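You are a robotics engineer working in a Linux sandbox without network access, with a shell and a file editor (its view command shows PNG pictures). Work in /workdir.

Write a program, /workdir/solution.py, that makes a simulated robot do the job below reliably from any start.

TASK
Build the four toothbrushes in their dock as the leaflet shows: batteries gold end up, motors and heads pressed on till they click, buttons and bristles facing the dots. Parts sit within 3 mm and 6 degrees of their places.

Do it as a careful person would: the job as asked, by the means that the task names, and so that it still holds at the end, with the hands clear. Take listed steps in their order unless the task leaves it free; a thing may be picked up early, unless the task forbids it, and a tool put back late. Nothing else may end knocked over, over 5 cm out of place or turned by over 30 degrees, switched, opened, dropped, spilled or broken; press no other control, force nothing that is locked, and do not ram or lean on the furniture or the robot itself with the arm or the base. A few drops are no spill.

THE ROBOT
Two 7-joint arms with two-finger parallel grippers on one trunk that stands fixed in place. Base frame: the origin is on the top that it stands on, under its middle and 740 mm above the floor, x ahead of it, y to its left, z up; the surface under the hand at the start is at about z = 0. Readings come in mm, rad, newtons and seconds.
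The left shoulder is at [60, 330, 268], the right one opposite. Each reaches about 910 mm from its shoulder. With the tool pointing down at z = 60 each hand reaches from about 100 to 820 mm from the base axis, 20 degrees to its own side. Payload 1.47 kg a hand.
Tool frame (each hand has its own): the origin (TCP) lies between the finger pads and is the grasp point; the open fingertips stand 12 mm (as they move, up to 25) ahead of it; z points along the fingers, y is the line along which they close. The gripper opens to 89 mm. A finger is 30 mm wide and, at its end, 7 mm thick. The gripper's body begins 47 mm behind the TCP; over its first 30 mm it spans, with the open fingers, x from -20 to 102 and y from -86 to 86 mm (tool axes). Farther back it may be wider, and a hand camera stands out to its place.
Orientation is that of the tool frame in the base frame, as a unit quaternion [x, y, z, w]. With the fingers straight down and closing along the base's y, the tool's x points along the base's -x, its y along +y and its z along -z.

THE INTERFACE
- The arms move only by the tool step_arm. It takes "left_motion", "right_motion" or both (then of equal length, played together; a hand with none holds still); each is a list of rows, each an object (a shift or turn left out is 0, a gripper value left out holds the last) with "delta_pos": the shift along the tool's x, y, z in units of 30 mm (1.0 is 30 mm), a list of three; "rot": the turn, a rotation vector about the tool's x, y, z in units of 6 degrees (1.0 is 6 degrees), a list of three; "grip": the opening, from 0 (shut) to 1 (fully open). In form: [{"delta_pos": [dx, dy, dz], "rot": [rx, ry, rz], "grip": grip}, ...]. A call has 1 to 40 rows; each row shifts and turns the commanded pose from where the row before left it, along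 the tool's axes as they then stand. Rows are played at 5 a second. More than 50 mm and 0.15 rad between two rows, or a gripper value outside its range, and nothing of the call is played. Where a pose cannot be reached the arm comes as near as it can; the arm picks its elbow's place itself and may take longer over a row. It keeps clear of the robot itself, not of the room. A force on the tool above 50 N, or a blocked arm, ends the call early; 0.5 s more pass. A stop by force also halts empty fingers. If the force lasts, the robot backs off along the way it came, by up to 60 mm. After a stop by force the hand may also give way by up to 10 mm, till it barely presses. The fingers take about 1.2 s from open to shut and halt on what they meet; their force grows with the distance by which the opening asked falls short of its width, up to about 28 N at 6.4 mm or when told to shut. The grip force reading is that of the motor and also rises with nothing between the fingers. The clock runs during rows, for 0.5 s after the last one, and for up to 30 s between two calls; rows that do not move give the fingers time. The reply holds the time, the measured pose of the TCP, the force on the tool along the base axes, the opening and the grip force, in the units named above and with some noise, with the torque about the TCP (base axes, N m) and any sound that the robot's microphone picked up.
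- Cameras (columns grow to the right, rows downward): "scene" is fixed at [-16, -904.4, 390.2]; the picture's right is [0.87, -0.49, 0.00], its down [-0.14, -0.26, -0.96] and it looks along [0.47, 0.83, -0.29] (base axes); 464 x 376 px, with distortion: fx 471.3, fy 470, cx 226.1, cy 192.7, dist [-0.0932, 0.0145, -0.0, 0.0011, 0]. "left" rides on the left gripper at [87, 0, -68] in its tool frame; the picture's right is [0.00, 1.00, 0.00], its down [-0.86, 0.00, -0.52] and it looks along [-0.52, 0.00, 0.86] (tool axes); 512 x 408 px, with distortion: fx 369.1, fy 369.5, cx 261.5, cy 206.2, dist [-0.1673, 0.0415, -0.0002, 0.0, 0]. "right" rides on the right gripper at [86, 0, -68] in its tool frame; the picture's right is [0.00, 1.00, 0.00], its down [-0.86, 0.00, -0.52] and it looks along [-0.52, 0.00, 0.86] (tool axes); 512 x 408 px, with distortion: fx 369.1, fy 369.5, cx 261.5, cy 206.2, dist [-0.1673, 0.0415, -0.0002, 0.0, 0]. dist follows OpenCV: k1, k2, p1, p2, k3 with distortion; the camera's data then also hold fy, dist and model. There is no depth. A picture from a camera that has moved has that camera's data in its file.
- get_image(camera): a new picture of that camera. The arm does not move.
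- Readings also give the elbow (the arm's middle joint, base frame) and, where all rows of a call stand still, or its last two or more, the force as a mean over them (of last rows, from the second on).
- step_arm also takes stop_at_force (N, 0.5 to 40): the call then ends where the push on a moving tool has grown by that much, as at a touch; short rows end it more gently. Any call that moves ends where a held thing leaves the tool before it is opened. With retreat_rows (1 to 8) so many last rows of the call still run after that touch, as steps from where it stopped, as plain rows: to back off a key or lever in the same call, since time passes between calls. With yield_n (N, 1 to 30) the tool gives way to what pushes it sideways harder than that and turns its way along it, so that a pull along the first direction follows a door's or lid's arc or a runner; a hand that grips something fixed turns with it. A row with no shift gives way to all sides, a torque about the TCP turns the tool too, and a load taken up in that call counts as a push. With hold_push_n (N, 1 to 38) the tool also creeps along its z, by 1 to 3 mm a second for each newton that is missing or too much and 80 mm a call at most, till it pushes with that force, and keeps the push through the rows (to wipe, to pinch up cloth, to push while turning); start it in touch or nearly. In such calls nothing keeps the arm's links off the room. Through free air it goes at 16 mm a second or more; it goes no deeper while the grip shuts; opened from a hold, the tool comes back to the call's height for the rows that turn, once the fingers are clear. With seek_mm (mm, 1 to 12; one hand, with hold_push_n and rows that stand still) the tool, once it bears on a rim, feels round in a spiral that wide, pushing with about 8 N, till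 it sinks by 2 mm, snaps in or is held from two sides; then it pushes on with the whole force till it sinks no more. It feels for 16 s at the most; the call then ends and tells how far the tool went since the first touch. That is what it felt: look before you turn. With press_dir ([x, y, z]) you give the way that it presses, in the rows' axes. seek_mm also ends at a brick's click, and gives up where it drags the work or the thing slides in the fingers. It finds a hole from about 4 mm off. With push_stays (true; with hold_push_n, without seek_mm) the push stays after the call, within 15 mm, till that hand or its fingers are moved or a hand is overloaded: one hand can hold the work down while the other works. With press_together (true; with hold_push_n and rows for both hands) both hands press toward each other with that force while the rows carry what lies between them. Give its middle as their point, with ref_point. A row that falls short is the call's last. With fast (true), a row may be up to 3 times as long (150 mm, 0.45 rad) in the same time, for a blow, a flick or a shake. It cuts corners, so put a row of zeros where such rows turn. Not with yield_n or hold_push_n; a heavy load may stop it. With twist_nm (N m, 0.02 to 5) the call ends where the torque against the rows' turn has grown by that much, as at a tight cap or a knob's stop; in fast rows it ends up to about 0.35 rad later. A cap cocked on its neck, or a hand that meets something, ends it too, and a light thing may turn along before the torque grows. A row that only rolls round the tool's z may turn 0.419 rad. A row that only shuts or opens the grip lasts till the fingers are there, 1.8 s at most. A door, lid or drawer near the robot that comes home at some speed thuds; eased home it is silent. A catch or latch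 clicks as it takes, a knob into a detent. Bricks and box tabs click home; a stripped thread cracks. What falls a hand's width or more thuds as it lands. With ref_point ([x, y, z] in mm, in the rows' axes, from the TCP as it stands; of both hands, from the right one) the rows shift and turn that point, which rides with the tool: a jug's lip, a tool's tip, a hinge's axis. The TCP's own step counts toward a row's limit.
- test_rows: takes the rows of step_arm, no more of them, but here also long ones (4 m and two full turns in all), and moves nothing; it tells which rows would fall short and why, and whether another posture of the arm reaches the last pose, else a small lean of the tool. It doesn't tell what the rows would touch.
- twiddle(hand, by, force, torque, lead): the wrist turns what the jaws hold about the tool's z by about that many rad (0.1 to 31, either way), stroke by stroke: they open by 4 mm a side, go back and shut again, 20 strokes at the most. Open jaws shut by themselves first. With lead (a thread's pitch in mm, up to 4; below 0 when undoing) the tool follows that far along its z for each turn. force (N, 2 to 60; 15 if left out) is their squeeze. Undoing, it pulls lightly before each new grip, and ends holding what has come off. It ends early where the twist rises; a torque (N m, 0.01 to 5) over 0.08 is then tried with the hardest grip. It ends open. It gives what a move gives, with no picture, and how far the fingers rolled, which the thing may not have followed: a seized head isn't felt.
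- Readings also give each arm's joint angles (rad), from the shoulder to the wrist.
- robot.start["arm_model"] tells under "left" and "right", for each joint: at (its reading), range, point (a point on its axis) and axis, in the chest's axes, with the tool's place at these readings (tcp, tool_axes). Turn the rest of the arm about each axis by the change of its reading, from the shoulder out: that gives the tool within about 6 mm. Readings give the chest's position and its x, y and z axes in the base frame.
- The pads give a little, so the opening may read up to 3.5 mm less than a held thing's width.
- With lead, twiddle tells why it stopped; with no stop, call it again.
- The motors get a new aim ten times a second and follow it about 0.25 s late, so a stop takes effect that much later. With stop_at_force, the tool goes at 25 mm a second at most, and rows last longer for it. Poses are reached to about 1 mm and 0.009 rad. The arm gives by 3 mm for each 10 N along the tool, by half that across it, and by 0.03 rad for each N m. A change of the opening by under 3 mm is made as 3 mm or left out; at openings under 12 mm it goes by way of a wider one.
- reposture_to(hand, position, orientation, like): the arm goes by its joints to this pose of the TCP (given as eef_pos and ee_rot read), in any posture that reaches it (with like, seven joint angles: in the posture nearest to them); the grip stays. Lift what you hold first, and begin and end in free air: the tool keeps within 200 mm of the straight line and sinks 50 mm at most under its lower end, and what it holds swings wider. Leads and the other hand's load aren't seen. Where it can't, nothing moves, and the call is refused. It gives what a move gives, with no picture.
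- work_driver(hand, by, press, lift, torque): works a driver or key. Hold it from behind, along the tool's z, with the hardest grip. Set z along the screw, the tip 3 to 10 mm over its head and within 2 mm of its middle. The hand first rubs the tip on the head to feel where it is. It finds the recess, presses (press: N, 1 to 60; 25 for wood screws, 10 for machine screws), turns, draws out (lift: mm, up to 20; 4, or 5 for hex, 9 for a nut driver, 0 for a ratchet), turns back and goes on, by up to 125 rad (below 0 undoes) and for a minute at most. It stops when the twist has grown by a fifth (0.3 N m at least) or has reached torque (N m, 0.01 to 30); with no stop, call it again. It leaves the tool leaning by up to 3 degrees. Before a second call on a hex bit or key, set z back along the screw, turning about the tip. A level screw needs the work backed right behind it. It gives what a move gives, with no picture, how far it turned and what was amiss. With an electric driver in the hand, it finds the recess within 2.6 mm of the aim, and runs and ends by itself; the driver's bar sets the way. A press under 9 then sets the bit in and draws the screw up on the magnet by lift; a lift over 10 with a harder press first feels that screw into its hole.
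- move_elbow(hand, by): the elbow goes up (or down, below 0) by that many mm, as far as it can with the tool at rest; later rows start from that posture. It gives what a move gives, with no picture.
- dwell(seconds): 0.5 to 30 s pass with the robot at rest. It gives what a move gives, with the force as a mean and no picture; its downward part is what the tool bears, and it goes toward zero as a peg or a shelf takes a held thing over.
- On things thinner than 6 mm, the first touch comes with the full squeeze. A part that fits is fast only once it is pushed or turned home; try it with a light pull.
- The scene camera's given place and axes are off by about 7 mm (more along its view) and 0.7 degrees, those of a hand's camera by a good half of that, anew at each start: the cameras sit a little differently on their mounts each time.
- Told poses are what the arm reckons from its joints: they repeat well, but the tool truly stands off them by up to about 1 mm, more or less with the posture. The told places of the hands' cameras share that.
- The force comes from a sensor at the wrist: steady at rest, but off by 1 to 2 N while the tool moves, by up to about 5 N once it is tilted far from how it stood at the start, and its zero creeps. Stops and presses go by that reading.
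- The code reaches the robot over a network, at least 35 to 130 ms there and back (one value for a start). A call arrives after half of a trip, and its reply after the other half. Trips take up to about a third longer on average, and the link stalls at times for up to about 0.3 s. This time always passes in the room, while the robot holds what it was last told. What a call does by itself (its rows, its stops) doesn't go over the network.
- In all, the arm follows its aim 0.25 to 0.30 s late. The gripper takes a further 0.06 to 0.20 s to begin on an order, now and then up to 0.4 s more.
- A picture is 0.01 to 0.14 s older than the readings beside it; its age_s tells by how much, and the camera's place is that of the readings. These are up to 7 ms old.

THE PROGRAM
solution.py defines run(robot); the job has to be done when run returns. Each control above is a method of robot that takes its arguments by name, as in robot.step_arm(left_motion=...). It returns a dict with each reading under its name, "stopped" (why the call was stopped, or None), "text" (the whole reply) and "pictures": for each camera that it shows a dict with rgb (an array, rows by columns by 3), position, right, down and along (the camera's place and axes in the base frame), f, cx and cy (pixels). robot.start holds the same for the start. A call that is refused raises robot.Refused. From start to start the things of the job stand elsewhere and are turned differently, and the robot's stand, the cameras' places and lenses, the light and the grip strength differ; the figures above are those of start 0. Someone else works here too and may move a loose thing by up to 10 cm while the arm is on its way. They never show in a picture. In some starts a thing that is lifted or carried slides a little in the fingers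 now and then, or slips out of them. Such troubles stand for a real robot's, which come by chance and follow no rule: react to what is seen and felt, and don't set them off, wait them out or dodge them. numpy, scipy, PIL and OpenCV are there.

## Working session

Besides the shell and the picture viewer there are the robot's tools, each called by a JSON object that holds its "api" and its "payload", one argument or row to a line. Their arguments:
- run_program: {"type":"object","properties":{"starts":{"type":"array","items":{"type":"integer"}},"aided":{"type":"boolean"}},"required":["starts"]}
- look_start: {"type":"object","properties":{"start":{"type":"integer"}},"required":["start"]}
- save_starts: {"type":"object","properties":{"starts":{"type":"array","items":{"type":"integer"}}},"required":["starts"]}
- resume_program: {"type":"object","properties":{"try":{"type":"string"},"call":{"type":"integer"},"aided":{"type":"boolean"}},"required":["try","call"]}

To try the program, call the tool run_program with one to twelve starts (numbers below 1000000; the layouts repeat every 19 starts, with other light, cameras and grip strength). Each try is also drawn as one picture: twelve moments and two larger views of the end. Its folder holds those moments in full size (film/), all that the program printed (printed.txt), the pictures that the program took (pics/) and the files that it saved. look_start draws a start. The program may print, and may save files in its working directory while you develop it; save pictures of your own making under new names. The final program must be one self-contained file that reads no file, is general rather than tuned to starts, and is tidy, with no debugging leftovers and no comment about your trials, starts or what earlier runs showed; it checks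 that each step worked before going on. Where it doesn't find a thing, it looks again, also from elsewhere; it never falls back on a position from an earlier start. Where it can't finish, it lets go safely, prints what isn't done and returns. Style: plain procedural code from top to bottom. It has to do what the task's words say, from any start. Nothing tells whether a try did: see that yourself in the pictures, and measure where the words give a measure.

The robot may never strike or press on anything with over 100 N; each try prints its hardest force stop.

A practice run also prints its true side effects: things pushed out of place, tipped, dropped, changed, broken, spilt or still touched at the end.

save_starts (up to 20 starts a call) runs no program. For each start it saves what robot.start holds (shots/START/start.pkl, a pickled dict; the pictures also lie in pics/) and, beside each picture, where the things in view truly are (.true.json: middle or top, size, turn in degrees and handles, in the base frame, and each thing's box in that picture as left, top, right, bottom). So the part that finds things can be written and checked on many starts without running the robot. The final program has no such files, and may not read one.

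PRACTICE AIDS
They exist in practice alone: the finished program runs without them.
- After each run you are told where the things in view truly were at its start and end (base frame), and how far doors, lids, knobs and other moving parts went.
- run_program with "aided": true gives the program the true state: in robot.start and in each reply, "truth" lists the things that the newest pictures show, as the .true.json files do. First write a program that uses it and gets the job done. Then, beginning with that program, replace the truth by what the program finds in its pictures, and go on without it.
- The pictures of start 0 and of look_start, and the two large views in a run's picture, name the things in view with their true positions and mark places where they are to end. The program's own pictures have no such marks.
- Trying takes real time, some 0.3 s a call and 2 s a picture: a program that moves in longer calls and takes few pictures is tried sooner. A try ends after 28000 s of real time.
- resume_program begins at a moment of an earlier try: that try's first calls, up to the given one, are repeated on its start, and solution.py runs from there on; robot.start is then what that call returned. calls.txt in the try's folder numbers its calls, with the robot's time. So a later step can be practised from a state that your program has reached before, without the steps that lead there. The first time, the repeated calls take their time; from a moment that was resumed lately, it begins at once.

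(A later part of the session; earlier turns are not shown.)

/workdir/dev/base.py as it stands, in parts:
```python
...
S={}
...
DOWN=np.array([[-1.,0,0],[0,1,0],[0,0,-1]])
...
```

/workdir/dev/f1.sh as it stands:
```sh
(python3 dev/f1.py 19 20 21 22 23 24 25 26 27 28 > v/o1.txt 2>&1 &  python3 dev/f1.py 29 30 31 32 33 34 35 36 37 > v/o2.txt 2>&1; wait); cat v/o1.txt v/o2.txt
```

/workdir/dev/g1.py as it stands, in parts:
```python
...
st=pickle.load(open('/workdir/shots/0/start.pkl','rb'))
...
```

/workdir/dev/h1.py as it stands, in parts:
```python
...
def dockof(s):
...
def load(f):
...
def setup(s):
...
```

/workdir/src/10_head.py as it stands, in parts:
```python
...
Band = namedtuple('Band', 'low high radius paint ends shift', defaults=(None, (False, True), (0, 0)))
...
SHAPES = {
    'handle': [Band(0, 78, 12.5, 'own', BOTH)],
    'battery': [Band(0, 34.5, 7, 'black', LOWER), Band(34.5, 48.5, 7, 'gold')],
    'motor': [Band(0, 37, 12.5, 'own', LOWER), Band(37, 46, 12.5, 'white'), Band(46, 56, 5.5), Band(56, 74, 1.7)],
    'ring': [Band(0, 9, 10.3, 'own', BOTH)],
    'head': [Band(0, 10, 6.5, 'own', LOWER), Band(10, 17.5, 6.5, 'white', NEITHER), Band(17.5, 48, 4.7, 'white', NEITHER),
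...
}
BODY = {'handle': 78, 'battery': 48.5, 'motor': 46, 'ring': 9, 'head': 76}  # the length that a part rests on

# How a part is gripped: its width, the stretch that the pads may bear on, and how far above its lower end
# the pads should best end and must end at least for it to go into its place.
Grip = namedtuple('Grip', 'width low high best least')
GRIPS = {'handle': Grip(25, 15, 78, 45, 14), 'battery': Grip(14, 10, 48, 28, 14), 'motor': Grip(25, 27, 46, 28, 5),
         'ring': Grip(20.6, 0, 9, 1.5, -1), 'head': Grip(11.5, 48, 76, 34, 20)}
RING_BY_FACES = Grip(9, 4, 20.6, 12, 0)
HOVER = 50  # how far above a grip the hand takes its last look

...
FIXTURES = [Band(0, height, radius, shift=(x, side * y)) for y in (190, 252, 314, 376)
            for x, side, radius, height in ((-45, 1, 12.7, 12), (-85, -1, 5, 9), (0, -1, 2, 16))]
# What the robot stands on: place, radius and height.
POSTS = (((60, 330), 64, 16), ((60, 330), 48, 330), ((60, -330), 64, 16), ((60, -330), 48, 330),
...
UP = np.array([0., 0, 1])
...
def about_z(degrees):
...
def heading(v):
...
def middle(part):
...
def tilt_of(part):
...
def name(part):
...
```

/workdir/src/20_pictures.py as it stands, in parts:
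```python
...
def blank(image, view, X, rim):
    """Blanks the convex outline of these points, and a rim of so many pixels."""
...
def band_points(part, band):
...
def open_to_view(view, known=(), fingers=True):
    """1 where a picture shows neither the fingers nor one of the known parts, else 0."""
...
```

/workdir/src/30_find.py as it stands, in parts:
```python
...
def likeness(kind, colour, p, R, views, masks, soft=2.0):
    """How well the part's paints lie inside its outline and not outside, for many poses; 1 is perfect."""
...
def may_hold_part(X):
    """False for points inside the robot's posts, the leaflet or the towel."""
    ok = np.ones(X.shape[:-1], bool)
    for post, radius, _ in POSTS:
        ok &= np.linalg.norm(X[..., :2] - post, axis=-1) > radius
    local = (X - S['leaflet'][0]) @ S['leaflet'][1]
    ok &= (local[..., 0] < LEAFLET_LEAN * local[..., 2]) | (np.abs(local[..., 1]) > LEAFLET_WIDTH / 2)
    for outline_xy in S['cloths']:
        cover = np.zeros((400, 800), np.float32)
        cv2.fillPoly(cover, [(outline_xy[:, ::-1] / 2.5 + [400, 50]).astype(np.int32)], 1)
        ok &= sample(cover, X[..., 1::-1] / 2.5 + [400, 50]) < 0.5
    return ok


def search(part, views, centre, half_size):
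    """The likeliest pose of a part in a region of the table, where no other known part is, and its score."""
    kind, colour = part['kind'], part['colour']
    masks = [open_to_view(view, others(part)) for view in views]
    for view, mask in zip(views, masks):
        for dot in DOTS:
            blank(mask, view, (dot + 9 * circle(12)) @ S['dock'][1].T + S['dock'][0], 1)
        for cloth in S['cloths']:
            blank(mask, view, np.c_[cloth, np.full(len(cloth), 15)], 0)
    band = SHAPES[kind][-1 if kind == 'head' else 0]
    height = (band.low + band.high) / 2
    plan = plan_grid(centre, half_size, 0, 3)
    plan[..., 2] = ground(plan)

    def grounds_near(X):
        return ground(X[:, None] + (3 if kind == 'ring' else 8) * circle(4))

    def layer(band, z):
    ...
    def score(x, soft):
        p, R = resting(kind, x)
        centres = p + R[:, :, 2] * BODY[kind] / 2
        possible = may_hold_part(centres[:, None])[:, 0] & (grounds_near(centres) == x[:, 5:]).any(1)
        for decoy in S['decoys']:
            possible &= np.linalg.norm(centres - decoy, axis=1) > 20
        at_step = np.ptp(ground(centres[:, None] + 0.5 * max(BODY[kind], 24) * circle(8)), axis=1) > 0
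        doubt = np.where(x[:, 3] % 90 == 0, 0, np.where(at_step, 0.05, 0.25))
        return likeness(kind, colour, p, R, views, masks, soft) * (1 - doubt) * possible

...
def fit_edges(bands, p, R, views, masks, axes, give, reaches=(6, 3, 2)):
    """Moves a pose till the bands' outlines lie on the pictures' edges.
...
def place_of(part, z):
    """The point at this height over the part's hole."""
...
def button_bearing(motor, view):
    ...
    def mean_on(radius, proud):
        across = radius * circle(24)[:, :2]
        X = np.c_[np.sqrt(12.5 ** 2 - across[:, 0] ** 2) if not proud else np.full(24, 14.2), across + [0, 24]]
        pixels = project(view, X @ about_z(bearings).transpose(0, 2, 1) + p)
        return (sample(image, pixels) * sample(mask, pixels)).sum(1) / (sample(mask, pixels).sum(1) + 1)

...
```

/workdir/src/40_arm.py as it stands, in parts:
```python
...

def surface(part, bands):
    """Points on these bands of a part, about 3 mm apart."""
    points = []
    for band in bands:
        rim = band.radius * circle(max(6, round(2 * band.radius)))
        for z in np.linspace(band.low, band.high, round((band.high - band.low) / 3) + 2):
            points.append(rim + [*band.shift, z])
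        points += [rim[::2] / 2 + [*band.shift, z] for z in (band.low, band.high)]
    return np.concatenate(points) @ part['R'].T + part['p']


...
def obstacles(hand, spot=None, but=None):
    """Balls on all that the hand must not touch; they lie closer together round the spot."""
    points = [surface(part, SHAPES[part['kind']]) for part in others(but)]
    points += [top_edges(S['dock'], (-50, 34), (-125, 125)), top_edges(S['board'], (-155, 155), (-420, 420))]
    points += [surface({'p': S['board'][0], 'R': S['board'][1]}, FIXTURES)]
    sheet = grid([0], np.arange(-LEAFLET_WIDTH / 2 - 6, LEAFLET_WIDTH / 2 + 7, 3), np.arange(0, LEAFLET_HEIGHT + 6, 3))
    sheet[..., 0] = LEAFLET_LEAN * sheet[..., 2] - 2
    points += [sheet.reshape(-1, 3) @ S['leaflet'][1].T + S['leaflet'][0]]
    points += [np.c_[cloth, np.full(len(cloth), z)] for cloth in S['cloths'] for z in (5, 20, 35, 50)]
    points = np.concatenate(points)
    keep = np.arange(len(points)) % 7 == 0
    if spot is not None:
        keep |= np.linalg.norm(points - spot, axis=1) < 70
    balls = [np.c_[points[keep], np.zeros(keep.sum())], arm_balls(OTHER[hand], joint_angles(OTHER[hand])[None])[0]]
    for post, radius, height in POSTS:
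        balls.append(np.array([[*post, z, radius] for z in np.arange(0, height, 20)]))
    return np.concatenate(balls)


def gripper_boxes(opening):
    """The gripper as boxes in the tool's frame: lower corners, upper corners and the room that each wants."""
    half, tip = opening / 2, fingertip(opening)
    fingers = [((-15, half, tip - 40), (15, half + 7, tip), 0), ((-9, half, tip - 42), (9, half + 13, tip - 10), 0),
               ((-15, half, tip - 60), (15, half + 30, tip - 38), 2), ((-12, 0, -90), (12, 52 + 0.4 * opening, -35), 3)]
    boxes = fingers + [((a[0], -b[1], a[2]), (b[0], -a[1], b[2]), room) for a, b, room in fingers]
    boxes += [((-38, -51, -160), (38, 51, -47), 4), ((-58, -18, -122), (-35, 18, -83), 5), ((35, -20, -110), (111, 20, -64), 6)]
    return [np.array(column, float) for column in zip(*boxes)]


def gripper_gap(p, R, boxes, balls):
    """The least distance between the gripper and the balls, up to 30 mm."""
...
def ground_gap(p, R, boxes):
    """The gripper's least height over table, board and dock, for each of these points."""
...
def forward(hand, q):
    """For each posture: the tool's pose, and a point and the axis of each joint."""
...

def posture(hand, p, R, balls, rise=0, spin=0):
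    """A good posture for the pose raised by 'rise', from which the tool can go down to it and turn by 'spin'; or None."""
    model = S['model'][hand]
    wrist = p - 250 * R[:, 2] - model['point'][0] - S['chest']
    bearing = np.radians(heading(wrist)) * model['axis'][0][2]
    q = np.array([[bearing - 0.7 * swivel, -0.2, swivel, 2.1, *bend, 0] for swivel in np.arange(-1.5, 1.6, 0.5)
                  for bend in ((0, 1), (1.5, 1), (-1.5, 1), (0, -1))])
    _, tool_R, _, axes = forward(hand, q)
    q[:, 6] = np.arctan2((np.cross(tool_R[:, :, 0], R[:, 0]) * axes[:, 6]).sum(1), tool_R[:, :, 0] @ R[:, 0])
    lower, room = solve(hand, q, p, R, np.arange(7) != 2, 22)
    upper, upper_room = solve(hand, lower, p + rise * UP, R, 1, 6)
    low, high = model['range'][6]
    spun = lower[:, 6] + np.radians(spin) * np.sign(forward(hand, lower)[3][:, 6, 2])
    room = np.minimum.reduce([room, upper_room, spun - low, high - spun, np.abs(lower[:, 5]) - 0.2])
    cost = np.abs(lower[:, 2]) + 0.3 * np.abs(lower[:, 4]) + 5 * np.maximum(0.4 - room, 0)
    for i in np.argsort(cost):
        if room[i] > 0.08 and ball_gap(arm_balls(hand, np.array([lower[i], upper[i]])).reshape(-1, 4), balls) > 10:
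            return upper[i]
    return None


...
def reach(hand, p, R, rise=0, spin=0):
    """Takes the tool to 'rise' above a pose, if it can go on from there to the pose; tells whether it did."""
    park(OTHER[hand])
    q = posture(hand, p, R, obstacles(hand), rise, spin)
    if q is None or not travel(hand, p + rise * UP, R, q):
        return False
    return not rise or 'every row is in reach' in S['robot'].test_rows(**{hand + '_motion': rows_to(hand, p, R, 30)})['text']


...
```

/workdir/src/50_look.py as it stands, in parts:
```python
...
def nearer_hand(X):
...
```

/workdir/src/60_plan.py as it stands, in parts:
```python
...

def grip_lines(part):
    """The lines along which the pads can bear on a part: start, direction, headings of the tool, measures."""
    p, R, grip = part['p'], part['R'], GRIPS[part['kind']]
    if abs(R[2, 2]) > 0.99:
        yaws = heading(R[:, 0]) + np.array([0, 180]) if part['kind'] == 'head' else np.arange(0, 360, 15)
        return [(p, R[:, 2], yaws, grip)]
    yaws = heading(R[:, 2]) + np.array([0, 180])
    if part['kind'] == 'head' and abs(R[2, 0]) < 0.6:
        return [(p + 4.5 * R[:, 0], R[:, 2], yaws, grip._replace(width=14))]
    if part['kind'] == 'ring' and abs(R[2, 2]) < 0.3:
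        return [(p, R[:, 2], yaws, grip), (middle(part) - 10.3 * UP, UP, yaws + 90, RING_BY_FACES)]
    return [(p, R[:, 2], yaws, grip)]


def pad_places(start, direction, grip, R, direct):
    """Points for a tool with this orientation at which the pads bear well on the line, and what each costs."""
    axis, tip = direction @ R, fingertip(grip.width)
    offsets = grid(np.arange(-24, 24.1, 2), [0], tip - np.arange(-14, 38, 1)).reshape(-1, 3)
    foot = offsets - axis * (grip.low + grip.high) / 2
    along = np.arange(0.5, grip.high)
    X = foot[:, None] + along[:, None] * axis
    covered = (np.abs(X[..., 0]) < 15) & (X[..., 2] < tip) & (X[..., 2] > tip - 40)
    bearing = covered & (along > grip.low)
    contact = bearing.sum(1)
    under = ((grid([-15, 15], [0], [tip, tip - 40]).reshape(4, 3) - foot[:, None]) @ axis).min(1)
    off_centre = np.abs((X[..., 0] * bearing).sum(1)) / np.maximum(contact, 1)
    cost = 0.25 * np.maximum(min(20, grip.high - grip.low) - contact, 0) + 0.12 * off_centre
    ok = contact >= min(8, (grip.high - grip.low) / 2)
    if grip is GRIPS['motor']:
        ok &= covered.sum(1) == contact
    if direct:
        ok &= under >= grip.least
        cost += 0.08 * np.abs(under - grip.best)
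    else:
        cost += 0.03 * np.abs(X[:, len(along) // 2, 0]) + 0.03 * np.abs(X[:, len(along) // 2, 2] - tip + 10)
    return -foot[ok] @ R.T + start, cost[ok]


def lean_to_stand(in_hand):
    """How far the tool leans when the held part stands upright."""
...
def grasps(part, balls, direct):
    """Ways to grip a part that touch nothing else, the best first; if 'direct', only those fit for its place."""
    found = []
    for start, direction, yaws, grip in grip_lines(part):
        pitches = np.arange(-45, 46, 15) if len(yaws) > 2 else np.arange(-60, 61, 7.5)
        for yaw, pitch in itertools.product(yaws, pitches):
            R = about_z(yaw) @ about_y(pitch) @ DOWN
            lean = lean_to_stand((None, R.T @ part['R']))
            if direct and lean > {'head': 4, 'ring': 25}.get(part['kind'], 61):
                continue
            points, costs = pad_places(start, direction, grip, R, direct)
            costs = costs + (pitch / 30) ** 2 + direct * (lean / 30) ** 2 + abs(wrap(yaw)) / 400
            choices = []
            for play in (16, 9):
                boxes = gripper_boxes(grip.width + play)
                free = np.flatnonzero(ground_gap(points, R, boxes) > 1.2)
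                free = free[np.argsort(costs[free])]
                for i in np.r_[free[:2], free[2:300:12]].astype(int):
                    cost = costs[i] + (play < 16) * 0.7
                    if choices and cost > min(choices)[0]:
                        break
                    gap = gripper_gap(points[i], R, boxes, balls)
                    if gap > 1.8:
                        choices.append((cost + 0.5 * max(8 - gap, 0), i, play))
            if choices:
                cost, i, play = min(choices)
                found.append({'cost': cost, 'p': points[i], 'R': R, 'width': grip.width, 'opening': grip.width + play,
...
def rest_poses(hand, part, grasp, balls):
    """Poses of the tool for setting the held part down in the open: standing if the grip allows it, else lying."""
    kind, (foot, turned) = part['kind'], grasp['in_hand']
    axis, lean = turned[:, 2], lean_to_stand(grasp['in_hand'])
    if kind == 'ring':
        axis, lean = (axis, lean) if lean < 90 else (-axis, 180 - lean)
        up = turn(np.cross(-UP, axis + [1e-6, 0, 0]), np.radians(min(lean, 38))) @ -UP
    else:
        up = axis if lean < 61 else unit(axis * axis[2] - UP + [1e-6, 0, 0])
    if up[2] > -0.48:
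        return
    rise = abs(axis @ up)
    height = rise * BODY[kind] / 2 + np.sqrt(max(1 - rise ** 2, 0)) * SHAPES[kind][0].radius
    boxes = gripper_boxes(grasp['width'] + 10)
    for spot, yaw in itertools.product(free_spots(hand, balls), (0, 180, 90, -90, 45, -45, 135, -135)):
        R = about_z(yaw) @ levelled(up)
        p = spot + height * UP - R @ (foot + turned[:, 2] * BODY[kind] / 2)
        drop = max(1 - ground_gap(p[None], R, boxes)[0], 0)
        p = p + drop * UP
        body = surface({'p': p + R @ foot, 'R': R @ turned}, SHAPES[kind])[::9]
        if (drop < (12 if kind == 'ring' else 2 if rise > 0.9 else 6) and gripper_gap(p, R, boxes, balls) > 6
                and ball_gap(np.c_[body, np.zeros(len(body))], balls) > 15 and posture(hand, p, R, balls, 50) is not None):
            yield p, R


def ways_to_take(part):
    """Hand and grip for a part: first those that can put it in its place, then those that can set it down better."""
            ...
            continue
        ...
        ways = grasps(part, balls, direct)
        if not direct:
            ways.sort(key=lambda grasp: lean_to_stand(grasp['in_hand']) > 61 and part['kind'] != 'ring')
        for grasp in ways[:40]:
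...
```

```bash
cd /workdir; cat > dev/g2.py <<'E'
import sys
s=int(sys.argv[1]);idx=list(map(int,sys.argv[2:]));sys.argv=['']
exec(open('/workdir/dev/g1.py').read())
parts,leaf,cl=pickle.load(open(f'/workdir/v/found{s}.pkl','rb'))
S.update(dock=(dockof(s),np.eye(3)),board=(dockof(s)+[32,0,-36],np.eye(3)),cloths=cl,leaflet=leaf,parts=parts,held=None,model=st['arm_model'],chest=np.array(st['chest position']),last=dict(st))
for h in SIDE:S['last'][h+'_joint angles']=posture(h,np.array([300.,430*SIDE[h],380]),about_z(30*SIDE[h])@DOWN,np.array([[0,0,-500,0.]]))
for i,q in enumerate(parts):
    q['hole']=i%4
    if i in idx:
        h=nearer_hand(middle(q));print(name(q),middle(q),'axis',heading(q['R'][:,2]).round(),'tilt',tilt_of(q),h)
        balls=obstacles(h,middle(q));around=obstacles(h,place_of(q,100),q)
        for d in(True,False):
            for g in grasps(q,balls,d)[:5]:
                P=posture(h,g['p'],g['R'],balls,HOVER)
                print(d,'c%.1f'%g['cost'],'yaw',heading(g['R'][:,1]).round()-90,'pitch',np.degrees(np.arcsin(g['R'][2,0])).round(),'lean',lean_to_stand(g['in_hand']).round(),P,next((dock_poses if d else rest_poses)(h,q,g,around),[None])[0])
    if i<max(idx) and i not in idx:q.update(state='docked',p=place_of(q,PLACES[q['kind']].seat),R=about_z(180))
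E
export OMP_NUM_THREADS=1 OPENBLAS_NUM_THREADS=1; python3 dev/g2.py 20 8 9 10 11 | cut -c1-150
```

```text
blue motor [510.81 -73.33  24.5 ] axis -76.0 tilt 90.0 right
True c9.6 yaw -76.0 pitch 30.0 lean 60.0 [ 0.33  0.33 -0.03  2.07  0.74  0.85 -2.04] [308.05 160.   140.25]
True c9.6 yaw -256.0 pitch -30.0 lean 60.0 [ 0.33  0.33 -0.03  2.07  0.74  0.85  1.1 ] [351.21 154.32 140.25]
True c11.7 yaw -76.0 pitch 38.0 lean 52.0 [ 0.28  0.36 -0.02  2.06  0.87  0.93 -2.17] [308.14 160.   138.67]
True c11.8 yaw -256.0 pitch -38.0 lean 52.0 [ 0.28  0.36 -0.02  2.06  0.87  0.93  0.97] [351.86 160.   138.67]
False c1.5 yaw -76.0 pitch 0.0 lean 90.0 [ 0.48  0.33 -0.    2.04 -0.    0.77 -1.34] [ 461.5  -150.     39.39]
False c1.5 yaw -76.0 pitch -7.0 lean 97.0 [ 0.52  0.35  0.01  2.   -0.17  0.84 -1.17] [ 424.76 -150.     42.02]
False c1.6 yaw -256.0 pitch 0.0 lean 90.0 [ 0.48  0.33 -0.    2.04 -0.    0.77  1.81] [ 422.5  -150.     39.39]
False c1.6 yaw -76.0 pitch 7.0 lean 82.0 [ 0.46  0.3  -0.01  2.06  0.19  0.76 -1.51] [ 458.62 -150.     48.18]
False c1.6 yaw -256.0 pitch 7.0 lean 97.0 [ 0.52  0.35  0.01  2.   -0.17  0.84  1.97] [ 424.76 -150.     42.02]
pink motor [ 404.83 -298.16   24.5 ] axis -135.0 tilt 90.0 right
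orange motor [441.01 -49.95  24.5 ] axis 7.0 tilt 90.0 right
True c5.8 yaw 7.0 pitch 38.0 lean 52.0 None [313.01  40.   145.02]
True c5.8 yaw 7.0 pitch 30.0 lean 60.0 [ 0.12  0.7   0.52  1.55 -0.09  1.44 -2.62] [312.91  40.   146.67]
True c8.3 yaw 7.0 pitch 45.0 lean 45.0 None [313.11  40.   142.9 ]
False c1.4 yaw 7.0 pitch 7.0 lean 82.0 [ 0.6   0.31 -0.    2.02  0.07  0.93 -2.72] [ 458.62 -150.     48.18]
False c1.5 yaw 7.0 pitch 0.0 lean 90.0 [ 0.61  0.26 -0.    2.14 -0.    0.74 -2.65] [ 461.5  -150.     39.39]
False c1.6 yaw 7.0 pitch 15.0 lean 75.0 [ 0.09  0.46  0.53  1.88 -0.12  1.1  -2.59] [ 461.42 -150.     46.61]
False c1.8 yaw -173.0 pitch 7.0 lean 97.0 [ 0.62  0.2   0.02  2.26 -0.12  0.57  0.61] [ 424.76 -150.     42.02]
False c1.8 yaw -173.0 pitch -7.0 lean 82.0 [ 0.6   0.31 -0.    2.02  0.07  0.93  0.42] [ 425.38 -150.     48.18]
teal motor [ 505.94 -373.77   12.5 ] axis 177.0 tilt 90.0 right
```

```bash
cd /workdir; cat >> dev/g2.py <<'E'
q=parts[idx[-1]];balls=obstacles('right',middle(q))
st_,d_,yaws,grip=grip_lines(q)[0];R=about_z(yaws[0])@DOWN
pts,c=pad_places(st_,d_,grip,R,False);b=gripper_boxes(41);gg=ground_gap(pts,R,b)
print(len(pts),(gg>1.2).sum(),[round(gripper_gap(x,R,b,balls),1) for x in pts[gg>1.2][::20]],q['R'],d_@R)
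E
export OMP_NUM_THREADS=1 OPENBLAS_NUM_THREADS=1; python3 dev/g2.py 20 11 | cut -c1-250
```

```text
teal motor [ 505.94 -373.77   12.5 ] axis 177.0 tilt 90.0 right
222 0 [] [[-0.   -0.06 -1.  ]
 [ 0.   -1.    0.06]
 [-1.    0.    0.  ]] [-1.  0. -0.]
```

```bash
cd /workdir; python3 - <<'E'
f='/workdir/src/60_plan.py';s=open(f).read()
a=s.index("def grip_lines");b=s.index("def pad_places")
s=s[:a]+'''def grip_lines(part):
    """The lines along which the pads can bear on a part: start, direction, the tool's headings, measures, cost."""
    kind, p, R = part['kind'], part['p'], part['R']
    if abs(R[2, 2]) > 0.99:
        yaws = heading(R[:, 0]) + np.array([0, 180]) if kind == 'head' else np.arange(0, 360, 15)
        return [(p, R[:, 2], yaws, GRIPS[kind], 0)]
    yaws = heading(R[:, 2]) + np.array([0, 180])
    if kind == 'head' and abs(R[2, 0]) < 0.6:
        return [(p + 4.5 * R[:, 0], R[:, 2], yaws, GRIPS[kind]._replace(width=14), 0)]
    lines = [(p, R[:, 2], yaws, GRIPS[kind], 0)]
    if kind != 'head' and abs(R[2, 2]) < (0.3 if kind == 'ring' else 0.12):
        length, radius = SHAPES[kind][-1].high, SHAPES[kind][0].radius
        by_ends = Grip(length, radius - 5, radius + (10 if kind == 'ring' else 5), 0, 99)
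        lines.append((p + R[:, 2] * length / 2 - radius * UP, UP, yaws + 90, by_ends, 0 if kind == 'ring' else 4))
    return lines


'''+s[b:]
s=s.replace("""    if grip is GRIPS['motor']:
        ok &= covered.sum(1) == contact
""","""    if grip is GRIPS['motor']:
        cost += 2.5 * (covered & (np.abs(along - BUTTON) < 4)).any(1)
    if grip.least == 99 and grip.width > 10:
        ok &= (contact == grip.high - grip.low) & (off_centre < 11)
""")
s=s.replace("for start, direction, yaws, grip in grip_lines(part):","for start, direction, yaws, grip, extra in grip_lines(part):")
s=s.replace("costs = costs + (pitch / 30)","costs = costs + extra + (pitch / 30)")
s=s.replace("            for play in (16, 9):","            for play in (min(16, 89 - grip.width), 9):").replace("(play < 16) * 0.7","(play == 9) * 0.7")
open(f,'w').write(s)
f='/workdir/src/10_head.py';s=open(f).read()
s=s.replace("RING_BY_FACES = Grip(9, 4, 20.6, 12, 0)\n","").replace("Grip(25, 27, 46, 28, 5)","Grip(25, 8, 46, 22, 5)")
s=s.replace("# the length that a part rests on\n","# the length that a part rests on\nBUTTON = 24  # how far up the motor its button is\n")
open(f,'w').write(s)
f='/workdir/src/30_find.py';s=open(f).read()
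s=s.replace("across + [0, 24]","across + [0, BUTTON]")
open(f,'w').write(s)
E
export OMP_NUM_THREADS=1 OPENBLAS_NUM_THREADS=1; bash dev/f1.sh | grep -o "^[0-9]* \|\[.*" | paste - - | grep -v '\[\]'; (python3 dev/g1.py 19 20 21 22 23 24 25 26 27 28 > v/o1.txt 2>&1 &  python3 dev/g1.py 29 30 31 32 33 34 35 36 37 > v/o2.txt 2>&1; wait); cat v/o1.txt v/o2.txt
```

```text
20 	['pink handle e4 tilt 46/45 sc 0.52', 'gold battery e343 tilt 90/0 sc 0.20']
23 	['pink motor e5 tilt 90/85 sc 0.42']
24 	['purple ring e1 tilt 90/43 sc 0.52']
25 	['purple ring e5 tilt 90/0 sc 0.56']
26 	['green ring e6 tilt 42/0 sc 0.55']
27 	['purple ring e1 tilt 90/50 sc 0.53']
28 	['red ring e3 tilt 22/0 sc 0.48']
33 	['purple ring e2 tilt 90/50 sc 0.54']
34 	['green ring e6 tilt 90/0 sc 0.52']
35 	['yellow ring e2 tilt 71/90 sc 0.43']
0 27s mo:r c14.8 p30 l60 t90
1 24s ha:l c6.0 p0 l46 t46 | bNONE[451. -55.  19.]t90 | mo:r c9.4 p30 l60 t90 | mo:r RELAY c5.0 p22 l112 t90 | mNONE[ 506. -374.   13.]t90 | ri:r c2.6 p0 l0 t0
2 22s mo:r c11.9 p38 l52 t90 | he:l c4.8 p-15 l0 t15
3 20s mo:r c11.8 p30 l60 t90 | mo:r c11.6 p38 l52 t90 | ri:r c2.6 p15 l15 t0
4 22s mo:r c11.1 p38 l52 t90 | rNONE[ 307. -280.   16.]t0
5 23s ha:l RELAY c0.4 p-15 l105 t90 | mo:r c8.5 p-30 l60 t90 | mo:r RELAY c6.4 p0 l90 t90 | mo:r RELAY c1.8 p0 l90 t90 | ri:r c4.2 p-15 l15 t0 | ri:r RELAY c5.6 p0 l90 t90
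6 26s ba:l RELAY c10.0 p53 l37 t90 | mo:r RELAY c2.1 p15 l105 t90 | mNONE[ 546. -161.   13.]t90 | mo:r c8.2 p45 l45 t90 | ri:r RELAY c0.1 p0 l90 t90
7 27s ri:r c4.0 p45 l3 t42
8 21s ha:l c7.9 p-30 l60 t90 | ba:l c8.5 p-38 l52 t90 | mo:r c8.6 p30 l60 t90 | mo:r RELAY c2.5 p22 l112 t90 | mo:r RELAY c1.9 p0 l90 t90 | mo:r RELAY c5.3 p38 l128 t90 | ri:r RELAY c4.9 p-7 l97 t90
9 23s ha:l c5.5 p38 l52 t90 | mo:r c8.1 p-30 l60 t90 | ri:r c5.0 p15 l7 t22
10 24s ha:l c5.7 p0 l45 t45 | mo:r RELAY c2.8 p0 l90 t90 | ri:r c3.5 p-15 l15 t0
11 24s ri:r c2.8 p-15 l15 t0
12 26s mo:r c9.2 p30 l60 t90 | mo:r RELAY c6.6 p0 l90 t90
13 21s mo:r c8.9 p30 l60 t90 | mo:r RELAY c3.0 p7 l97 t90 | mNONE[ 537. -296.   13.]t90 | ri:r c2.6 p0 l0 t0
14 24s mo:r RELAY c1.9 p-7 l97 t90 | ri:r RELAY c4.1 p0 l90 t90 | ri:r RELAY c4.9 p0 l90 t90 | he:l RELAY c3.6 p0 l90 t90
15 21s ba:l c9.0 p53 l38 t90 | mo:r RELAY c4.0 p30 l120 t90 | mo:r c8.5 p60 l30 t90 | ri:r c2.4 p0 l0 t0 | ri:r RELAY c0.9 p-15 l90 t90
16 23s mNONE[ 532. -250.   13.]t90 | mo:r c9.5 p-38 l52 t90 | ri:r RELAY c4.8 p0 l71 t71 | ri:r c2.2 p15 l15 t0
17 25s ba:r c8.8 p-30 l60 t90 | mo:r c11.3 p30 l60 t90 | mo:r RELAY c1.8 p0 l90 t90 | mo:r RELAY c2.0 p0 l90 t90 | he:l RELAY c9.2 p-30 l60 t90
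18 19s ha:l c5.5 p38 l52 t90 | ba:l c8.5 p-30 l60 t90 | ba:l RELAY c2.5 p-15 l105 t90 | mo:r c12.0 p-38 l52 t90 | mo:r RELAY c2.0 p-7 l97 t90 | mo:r RELAY c2.9 p-7 l97 t90 | rNONE[  83. -257.    4.]t0
```

```bash
cd /workdir; sed -i 's/ok &= (contact == grip.high - grip.low) \& (off_centre < 11)/ok \&= (contact >= grip.high - grip.low - 1) \& (off_centre < 11)/' src/60_plan.py; head -n -4 dev/g2.py > x && mv x dev/g2.py; export OMP_NUM_THREADS=1 OPENBLAS_NUM_THREADS=1; for a in "20 11" "23 12 13 14 15" "37 12 13 14 15"; do python3 dev/g2.py $a | cut -c1-110 | awk '/ring|motor/{n=0} n++<3'; done; python3 -c "
import pickle
for s in (21,33,36,23):
    P=pickle.load(open(f'v/found{s}.pkl','rb'))[0]
    print(s,[(q['colour'],q['p'].round().tolist(),round(q['score'],2)) for q in P if q['kind']=='head'])"
```

```text
teal motor [ 505.94 -373.77   12.5 ] axis 177.0 tilt 90.0 right
False c5.2 yaw 87.0 pitch 0.0 lean 90.0 [-0.1   0.16 -0.    2.37 -0.    0.61  1.52] [ 444.   -164.     26.96]
False c5.4 yaw -93.0 pitch 0.0 lean 90.0 [-0.11  0.16 -0.    2.37 -0.    0.61 -1.62] [ 438.   -136.     26.96]
yellow ring [ 248.86 -541.25   16.5 ] axis 0.0 tilt 0.0 right
True c0.3 yaw 0.0 pitch 0.0 lean 0.0 [-0.84 -0.39  0.    2.88 -0.    0.65  2.3 ] [330.   -40.   169.48]
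True c0.8 yaw -180.0 pitch 0.0 lean 0.0 [-0.84 -0.39  0.    2.88 -0.    0.65 -0.84] [330.   -40.   169.48]
green ring [ 313.71 -404.75   16.5 ] axis 0.0 tilt 0.0 right
True c1.7 yaw 0.0 pitch -15.0 lean 15.0 [-1.63 -0.39  0.93  2.75 -2.23 -0.62 -1.46] [ 327.66 -100.    172.7 ]
True c1.8 yaw -15.0 pitch -15.0 lean 15.0 [-1.56 -0.45  0.93  2.76 -2.25 -0.59 -1.12] [ 327.66 -100.    172.7 
purple ring [ 235.15 -345.98   16.5 ] axis 0.0 tilt 0.0 right
True c0.3 yaw 0.0 pitch 0.0 lean 0.0 [ 0.91 -0.36 -0.8   2.76  2.73 -0.68  0.47] [ 330.   -160.    169.48]
True c0.7 yaw -15.0 pitch 0.0 lean 0.0 [ 0.91 -0.36 -0.8   2.76  2.73 -0.68  0.73] [ 330.   -160.    169.48]
red ring [ 307.1  -279.89   16.5 ] axis 0.0 tilt 0.0 right
yellow ring [ 261.12 -390.19   16.5 ] axis 0.0 tilt 0.0 right
True c1.7 yaw 0.0 pitch -15.0 lean 15.0 [-1.37 -0.51  0.57  2.92 -2.31 -0.65 -1.51] [277.66 110.   172.7 ]
True c1.8 yaw 15.0 pitch -15.0 lean 15.0 [-0.88 -0.32  0.14  2.83 -2.61 -0.55 -1.44] [277.66 110.   172.7 ]
green ring [  82.75 -256.8     4.5 ] axis 0.0 tilt 0.0 right
purple ring [ 259.04 -221.87   16.5 ] axis 0.0 tilt 0.0 right
True c1.7 yaw 0.0 pitch -15.0 lean 15.0 [ 1.01 -0.27 -0.13  2.78  2.65 -0.52  1.3 ] [277.66 -10.   172.7 ]
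True c1.8 yaw 15.0 pitch -15.0 lean 15.0 [ 1.51 -0.44 -0.58  2.86  2.36 -0.58  1.34] [277.66 -10.   172.7 ]
red ring [  43.26 -122.06    4.5 ] axis 0.0 tilt 0.0 right
True c0.4 yaw 45.0 pitch 0.0 lean 0.0 [ 0.4  -0.21  1.11  2.65 -2.81 -0.62  0.44] [280.   -70.   169.48]
True c0.5 yaw 75.0 pitch 0.0 lean 0.0 [ 2.9  -0.21 -1.11  2.65  2.81 -0.62  0.76] [280.   -70.   169.48]
21 [('blue', [311.0, -394.0, 12.0], np.float64(0.33)), ('pink', [311.0, -271.0, 12.0], np.float64(0.29)), ('orange', [501.0, 303.0, 2.0], np.float64(0.31)), ('teal', [311.0, -332.0, 12.0], np.float64(0.29))]
33 [('blue', [361.0, -346.0, 12.0], np.float64(0.31)), ('pink', [361.0, -222.0, 12.0], np.float64(0.32)), ('orange', [628.0, 276.0, 6.0], np.float64(0.37)), ('teal', [361.0, -283.0, 12.0], np.float64(0.26))]
36 [('blue', [360.0, -343.0, 12.0], np.float64(0.33)), ('pink', [361.0, -221.0, 12.0], np.float64(0.29)), ('orange', [693.0, 256.0, 6.0], np.float64(0.33)), ('teal', [361.0, -281.0, 12.0], np.float64(0.28))]
23 [('blue', [362.0, -443.0, 12.0], np.float64(0.32)), ('pink', [362.0, -321.0, 12.0], np.float64(0.26)), ('orange', [362.0, -506.0, 12.0], np.float64(0.3)), ('teal', [362.0, -382.0, 12.0], np.float64(0.24))]
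```

```bash
cd /workdir; cat > dev/p1.py <<'E'
exec(open('/workdir/dev/h1.py').read())
V=setup(37)+setup(24)
for h in (6,9,12,15,18):
    o=[]
    for r in (61,62,63,64,65):
        M=[open_to_view(v) for v in V]
        for v,m in zip(V,M):blank(m,v,band_points({'p':np.array([60,-330,0.]),'R':np.eye(3)},Band(15,330,50)),0)
        p,R,a=fit_edges([Band(0,h,r,ends=BOTH)],np.array([60,-330,0.]),np.eye(3),V,M,np.eye(3),(.3,.3,0,0,0,0),(2,2))
        o.append(round(a,2))
    print(h,o)
for r in (43,44,45,46,47,48,49,50):
    print(r,round(fit_edges([Band(30,130,r,ends=NEITHER)],np.array([60,-330,0.]),np.eye(3),V,[open_to_view(v) for v in V],np.eye(3),(.3,.3,0,0,0,0),(2,2))[2],2),end='; ')
E
python3 dev/p1.py
```

```text
6 [np.float64(0.5), np.float64(0.58), np.float64(0.62), np.float64(0.37), np.float64(0.17)]
9 [np.float64(0.52), np.float64(0.62), np.float64(0.63), np.float64(0.33), np.float64(0.1)]
12 [np.float64(0.53), np.float64(0.66), np.float64(0.6), np.float64(0.28), np.float64(0.1)]
15 [np.float64(0.57), np.float64(0.66), np.float64(0.56), np.float64(0.26), np.float64(0.1)]
18 [np.float64(0.56), np.float64(0.63), np.float64(0.55), np.float64(0.26), np.float64(0.09)]
43 0.01; 44 0.02; 45 0.04; 46 0.1; 47 0.21; 48 0.25; 49 0.15; 50 0.12; 
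```

```bash
cd /workdir; python3 - <<'E'
f='/workdir/src/10_head.py';s=open(f).read()
a=s.index("# What the robot stands on");b=s.index("\n\n",a)
s=s[:a]+"""# The robot's own posts and their flanges.
POSTS = [Band(0, 330, 48, shift=(60, y)) for y in (-330, 330)] + [Band(0, 110, 55), Band(0, 110, 40, shift=(45, 0))]
FLANGES = [Band(0, 14, 62.5, shift=(60, y)) for y in (-330, 330)]"""+s[b:]
open(f,'w').write(s)
f='/workdir/src/30_find.py';s=open(f).read()
s=s.replace("""    for post, radius, _ in POSTS:
        ok &= np.linalg.norm(X[..., :2] - post, axis=-1) > radius
""","""    for post in POSTS + FLANGES:
        ok &= np.linalg.norm(X[..., :2] - post.shift, axis=-1) > post.radius
""")
s=s.replace("""        for cloth in S['cloths']:
            blank(mask, view, np.c_[cloth, np.full(len(cloth), 15)], 0)
""","")
s=s.replace("""        return likeness(kind, colour, p, R, views, masks, soft) * (1 - doubt) * possible""","""        doubt += (kind == 'head') * 0.2 * (x[:, 3] != 0)
        return likeness(kind, colour, p, R, views, masks, soft) * (1 - doubt) * possible""")
open(f,'w').write(s)
f='/workdir/src/40_arm.py';s=open(f).read()
s=s.replace("""    for post, radius, height in POSTS:
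        balls.append(np.array([[*post, z, radius] for z in np.arange(0, height, 20)]))
""","""    balls += [[[*post.shift, z, post.radius] for z in np.arange(0, post.high, 15)] for post in POSTS]
""")
s=s.replace("    points += [surface({'p': S['board'][0], 'R': S['board'][1]}, FIXTURES)]\n","    points += [surface(*S['board'], FIXTURES), surface(0, np.eye(3), FLANGES)]\n")
s=s.replace("def surface(part, bands):\n    \"\"\"Points on these bands of a part, about 3 mm apart.","def surface(p, R, bands):\n    \"\"\"Points on these bands, about 3 mm apart.").replace("np.concatenate(points) @ part['R'].T + part['p']","np.concatenate(points) @ R.T + p")
s=s.replace("surface(part, SHAPES","surface(part['p'], part['R'], SHAPES")
s=s.replace("((-15, half, tip - 60), (15, half + 30, tip - 38), 2), ((-12, 0, -90), (12, 52 + 0.4 * opening, -35), 3)]","((-12, half, tip - 60), (12, half + 30, tip - 38), 1), ((-10, 0, -90), (10, 52 + 0.4 * opening, -35), 2)]")
s=s.replace("    boxes += [((-38, -51, -160), (38, 51, -47), 4), ((-58, -18, -122), (-35, 18, -83), 5), ((35, -20, -110), (111, 20, -64), 6)]",
"    boxes += [((-22, -51, -80), (34, 51, -47), 2), ((-38, -51, -160), (38, 51, -80), 3),\n              ((-58, -18, -122), (-35, 18, -83), 3), ((35, -18, -110), (111, 18, -64), 5)]")
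s=s.replace("spun - low, high - spun, np.abs(lower[:, 5]) - 0.2])","2 - np.abs(lower[:, 4]), np.abs(lower[:, 5])])")
s=s.replace("""    low, high = model['range'][6]
    spun = lower[:, 6] + np.radians(spin) * np.sign(forward(hand, lower)[3][:, 6, 2])
""","").replace("rise=0, spin=0","rise=0").replace(" and turn by 'spin'; or None","; or None").replace(", rise, spin)",", rise)")
open(f,'w').write(s)
f='/workdir/src/60_plan.py';s=open(f).read()
s=s.replace("surface({'p': p + R @ foot, 'R': R @ turned}, SHAPES[kind])","surface(p + R @ foot, R @ turned, SHAPES[kind])")
s=s.replace("np.arange(-45, 46, 15) if len(yaws) > 2","np.arange(-60, 61, 15) if len(yaws) > 2")
s=s.replace("        if not direct:\n            ways.sort","        if direct:\n            ways = [grasp for grasp in ways if grasp['cost'] < 10.5]\n        else:\n            ways.sort")
open(f,'w').write(s)
E
export OMP_NUM_THREADS=1 OPENBLAS_NUM_THREADS=1; bash dev/f1.sh | grep -o "^[0-9]* \|\[.*" | paste - - | grep -v '\[\]' | grep -v "^[0-9]*\s*\['[a-z]* ring[^,]*$"; (python3 dev/g1.py 19 20 21 22 23 24 25 26 27 28 > v/o1.txt 2>&1 &  python3 dev/g1.py 29 30 31 32 33 34 35 36 37 > v/o2.txt 2>&1; wait); cat v/o1.txt v/o2.txt | sed 's/mo:r c[^|]*| //g; s/ t90//g'
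```

```text
20 	['pink handle e4 tilt 46/45 sc 0.52', 'gold battery e343 tilt 90/0 sc 0.20']
23 	['pink motor e5 tilt 90/85 sc 0.42']
33 	['orange handle e4 tilt 6/0 sc 0.47', 'purple ring e2 tilt 90/50 sc 0.54']
35 	['orange handle e4 tilt 5/0 sc 0.43', 'yellow ring e2 tilt 71/90 sc 0.43']
0 41s mo:r c7.8 p30 l60
1 35s ha:l c6.0 p0 l46 t46 | bNONE[451. -55.  19.]t90 | mo:r RELAY c4.1 p22 l112 | mo:r RELAY c5.2 p0 l90 | ri:r c4.9 p15 l15 t0
2 41s mo:r RELAY c3.4 p0 l90 | ri:r c2.8 p15 l15 t0
3 40s mo:r RELAY c1.8 p0 l90 | mo:r RELAY c4.8 p-30 l60 | ri:r c2.4 p-15 l15 t0
4 33s mo:r RELAY c2.9 p0 l90 | ri:r c3.8 p0 l0 t0
5 36s ha:l c6.6 p-30 l60 | mo:r RELAY c5.0 p-7 l90 | mo:r RELAY c1.8 p0 l90 | ri:r RELAY c4.5 p-30 l30 t0 | ri:r RELAY c5.5 p-7 l97
6 38s ba:l RELAY c0.1 p0 l90 | mo:r RELAY c1.9 p7 l97 | mo:r RELAY c6.5 p-7 l90 | ri:r RELAY c0.0 p0 l90
7 38s ri:r RELAY c4.2 p0 l44 t44
8 34s ha:l RELAY c3.5 p-15 l105 | ba:r c8.5 p-30 l60 | mo:r RELAY c2.2 p15 l105 | mo:r RELAY c1.9 p0 l90 | mo:r RELAY c3.3 p15 l105 | ri:r RELAY c4.9 p-7 l97
9 32s ha:l c5.5 p-38 l52 | ri:r c4.7 p22 l1 t22
10 40s ha:l c5.7 p0 l45 t45 | mo:r RELAY c2.8 p-7 l97 | ri:r RELAY c4.5 p-30 l30 t0
11 35s 
12 51s mo:r RELAY c4.6 p7 l82 | rNONE[ 142. -237.    4.]t0
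13 37s mo:r RELAY c2.9 p7 l97 | mo:r RELAY c5.6 p-15 l90 | ri:r c4.9 p-15 l15 t0
14 40s mo:r RELAY c1.9 p-7 l97 | ri:r RELAY c4.1 p0 l90 | ri:r RELAY c4.9 p0 l90
15 33s ba:r c8.5 p-30 l60 | mo:r RELAY c3.7 p22 l112 | ri:r c4.1 p-15 l15 t0 | ri:r RELAY c1.3 p-22 l90
16 37s mo:r RELAY c6.7 p22 l90 | ri:r RELAY c5.4 p-15 l86 t71 | ri:r c2.2 p15 l15 t0
17 36s ba:r c8.8 p-30 l60 | mo:r RELAY c2.8 p0 l90 | mo:r RELAY c1.8 p0 l90 | mo:r RELAY c2.0 p0 l90
18 31s ha:l c5.5 p38 l52 | ba:l RELAY c0.3 p7 l97 | ba:l RELAY c5.2 p38 l128 | mo:r RELAY c10.1 p-38 l52 | mo:r RELAY c2.0 p-7 l97 | mo:r RELAY c2.9 p-7 l97 | ri:r RELAY c6.4 p60 l60 t0
```

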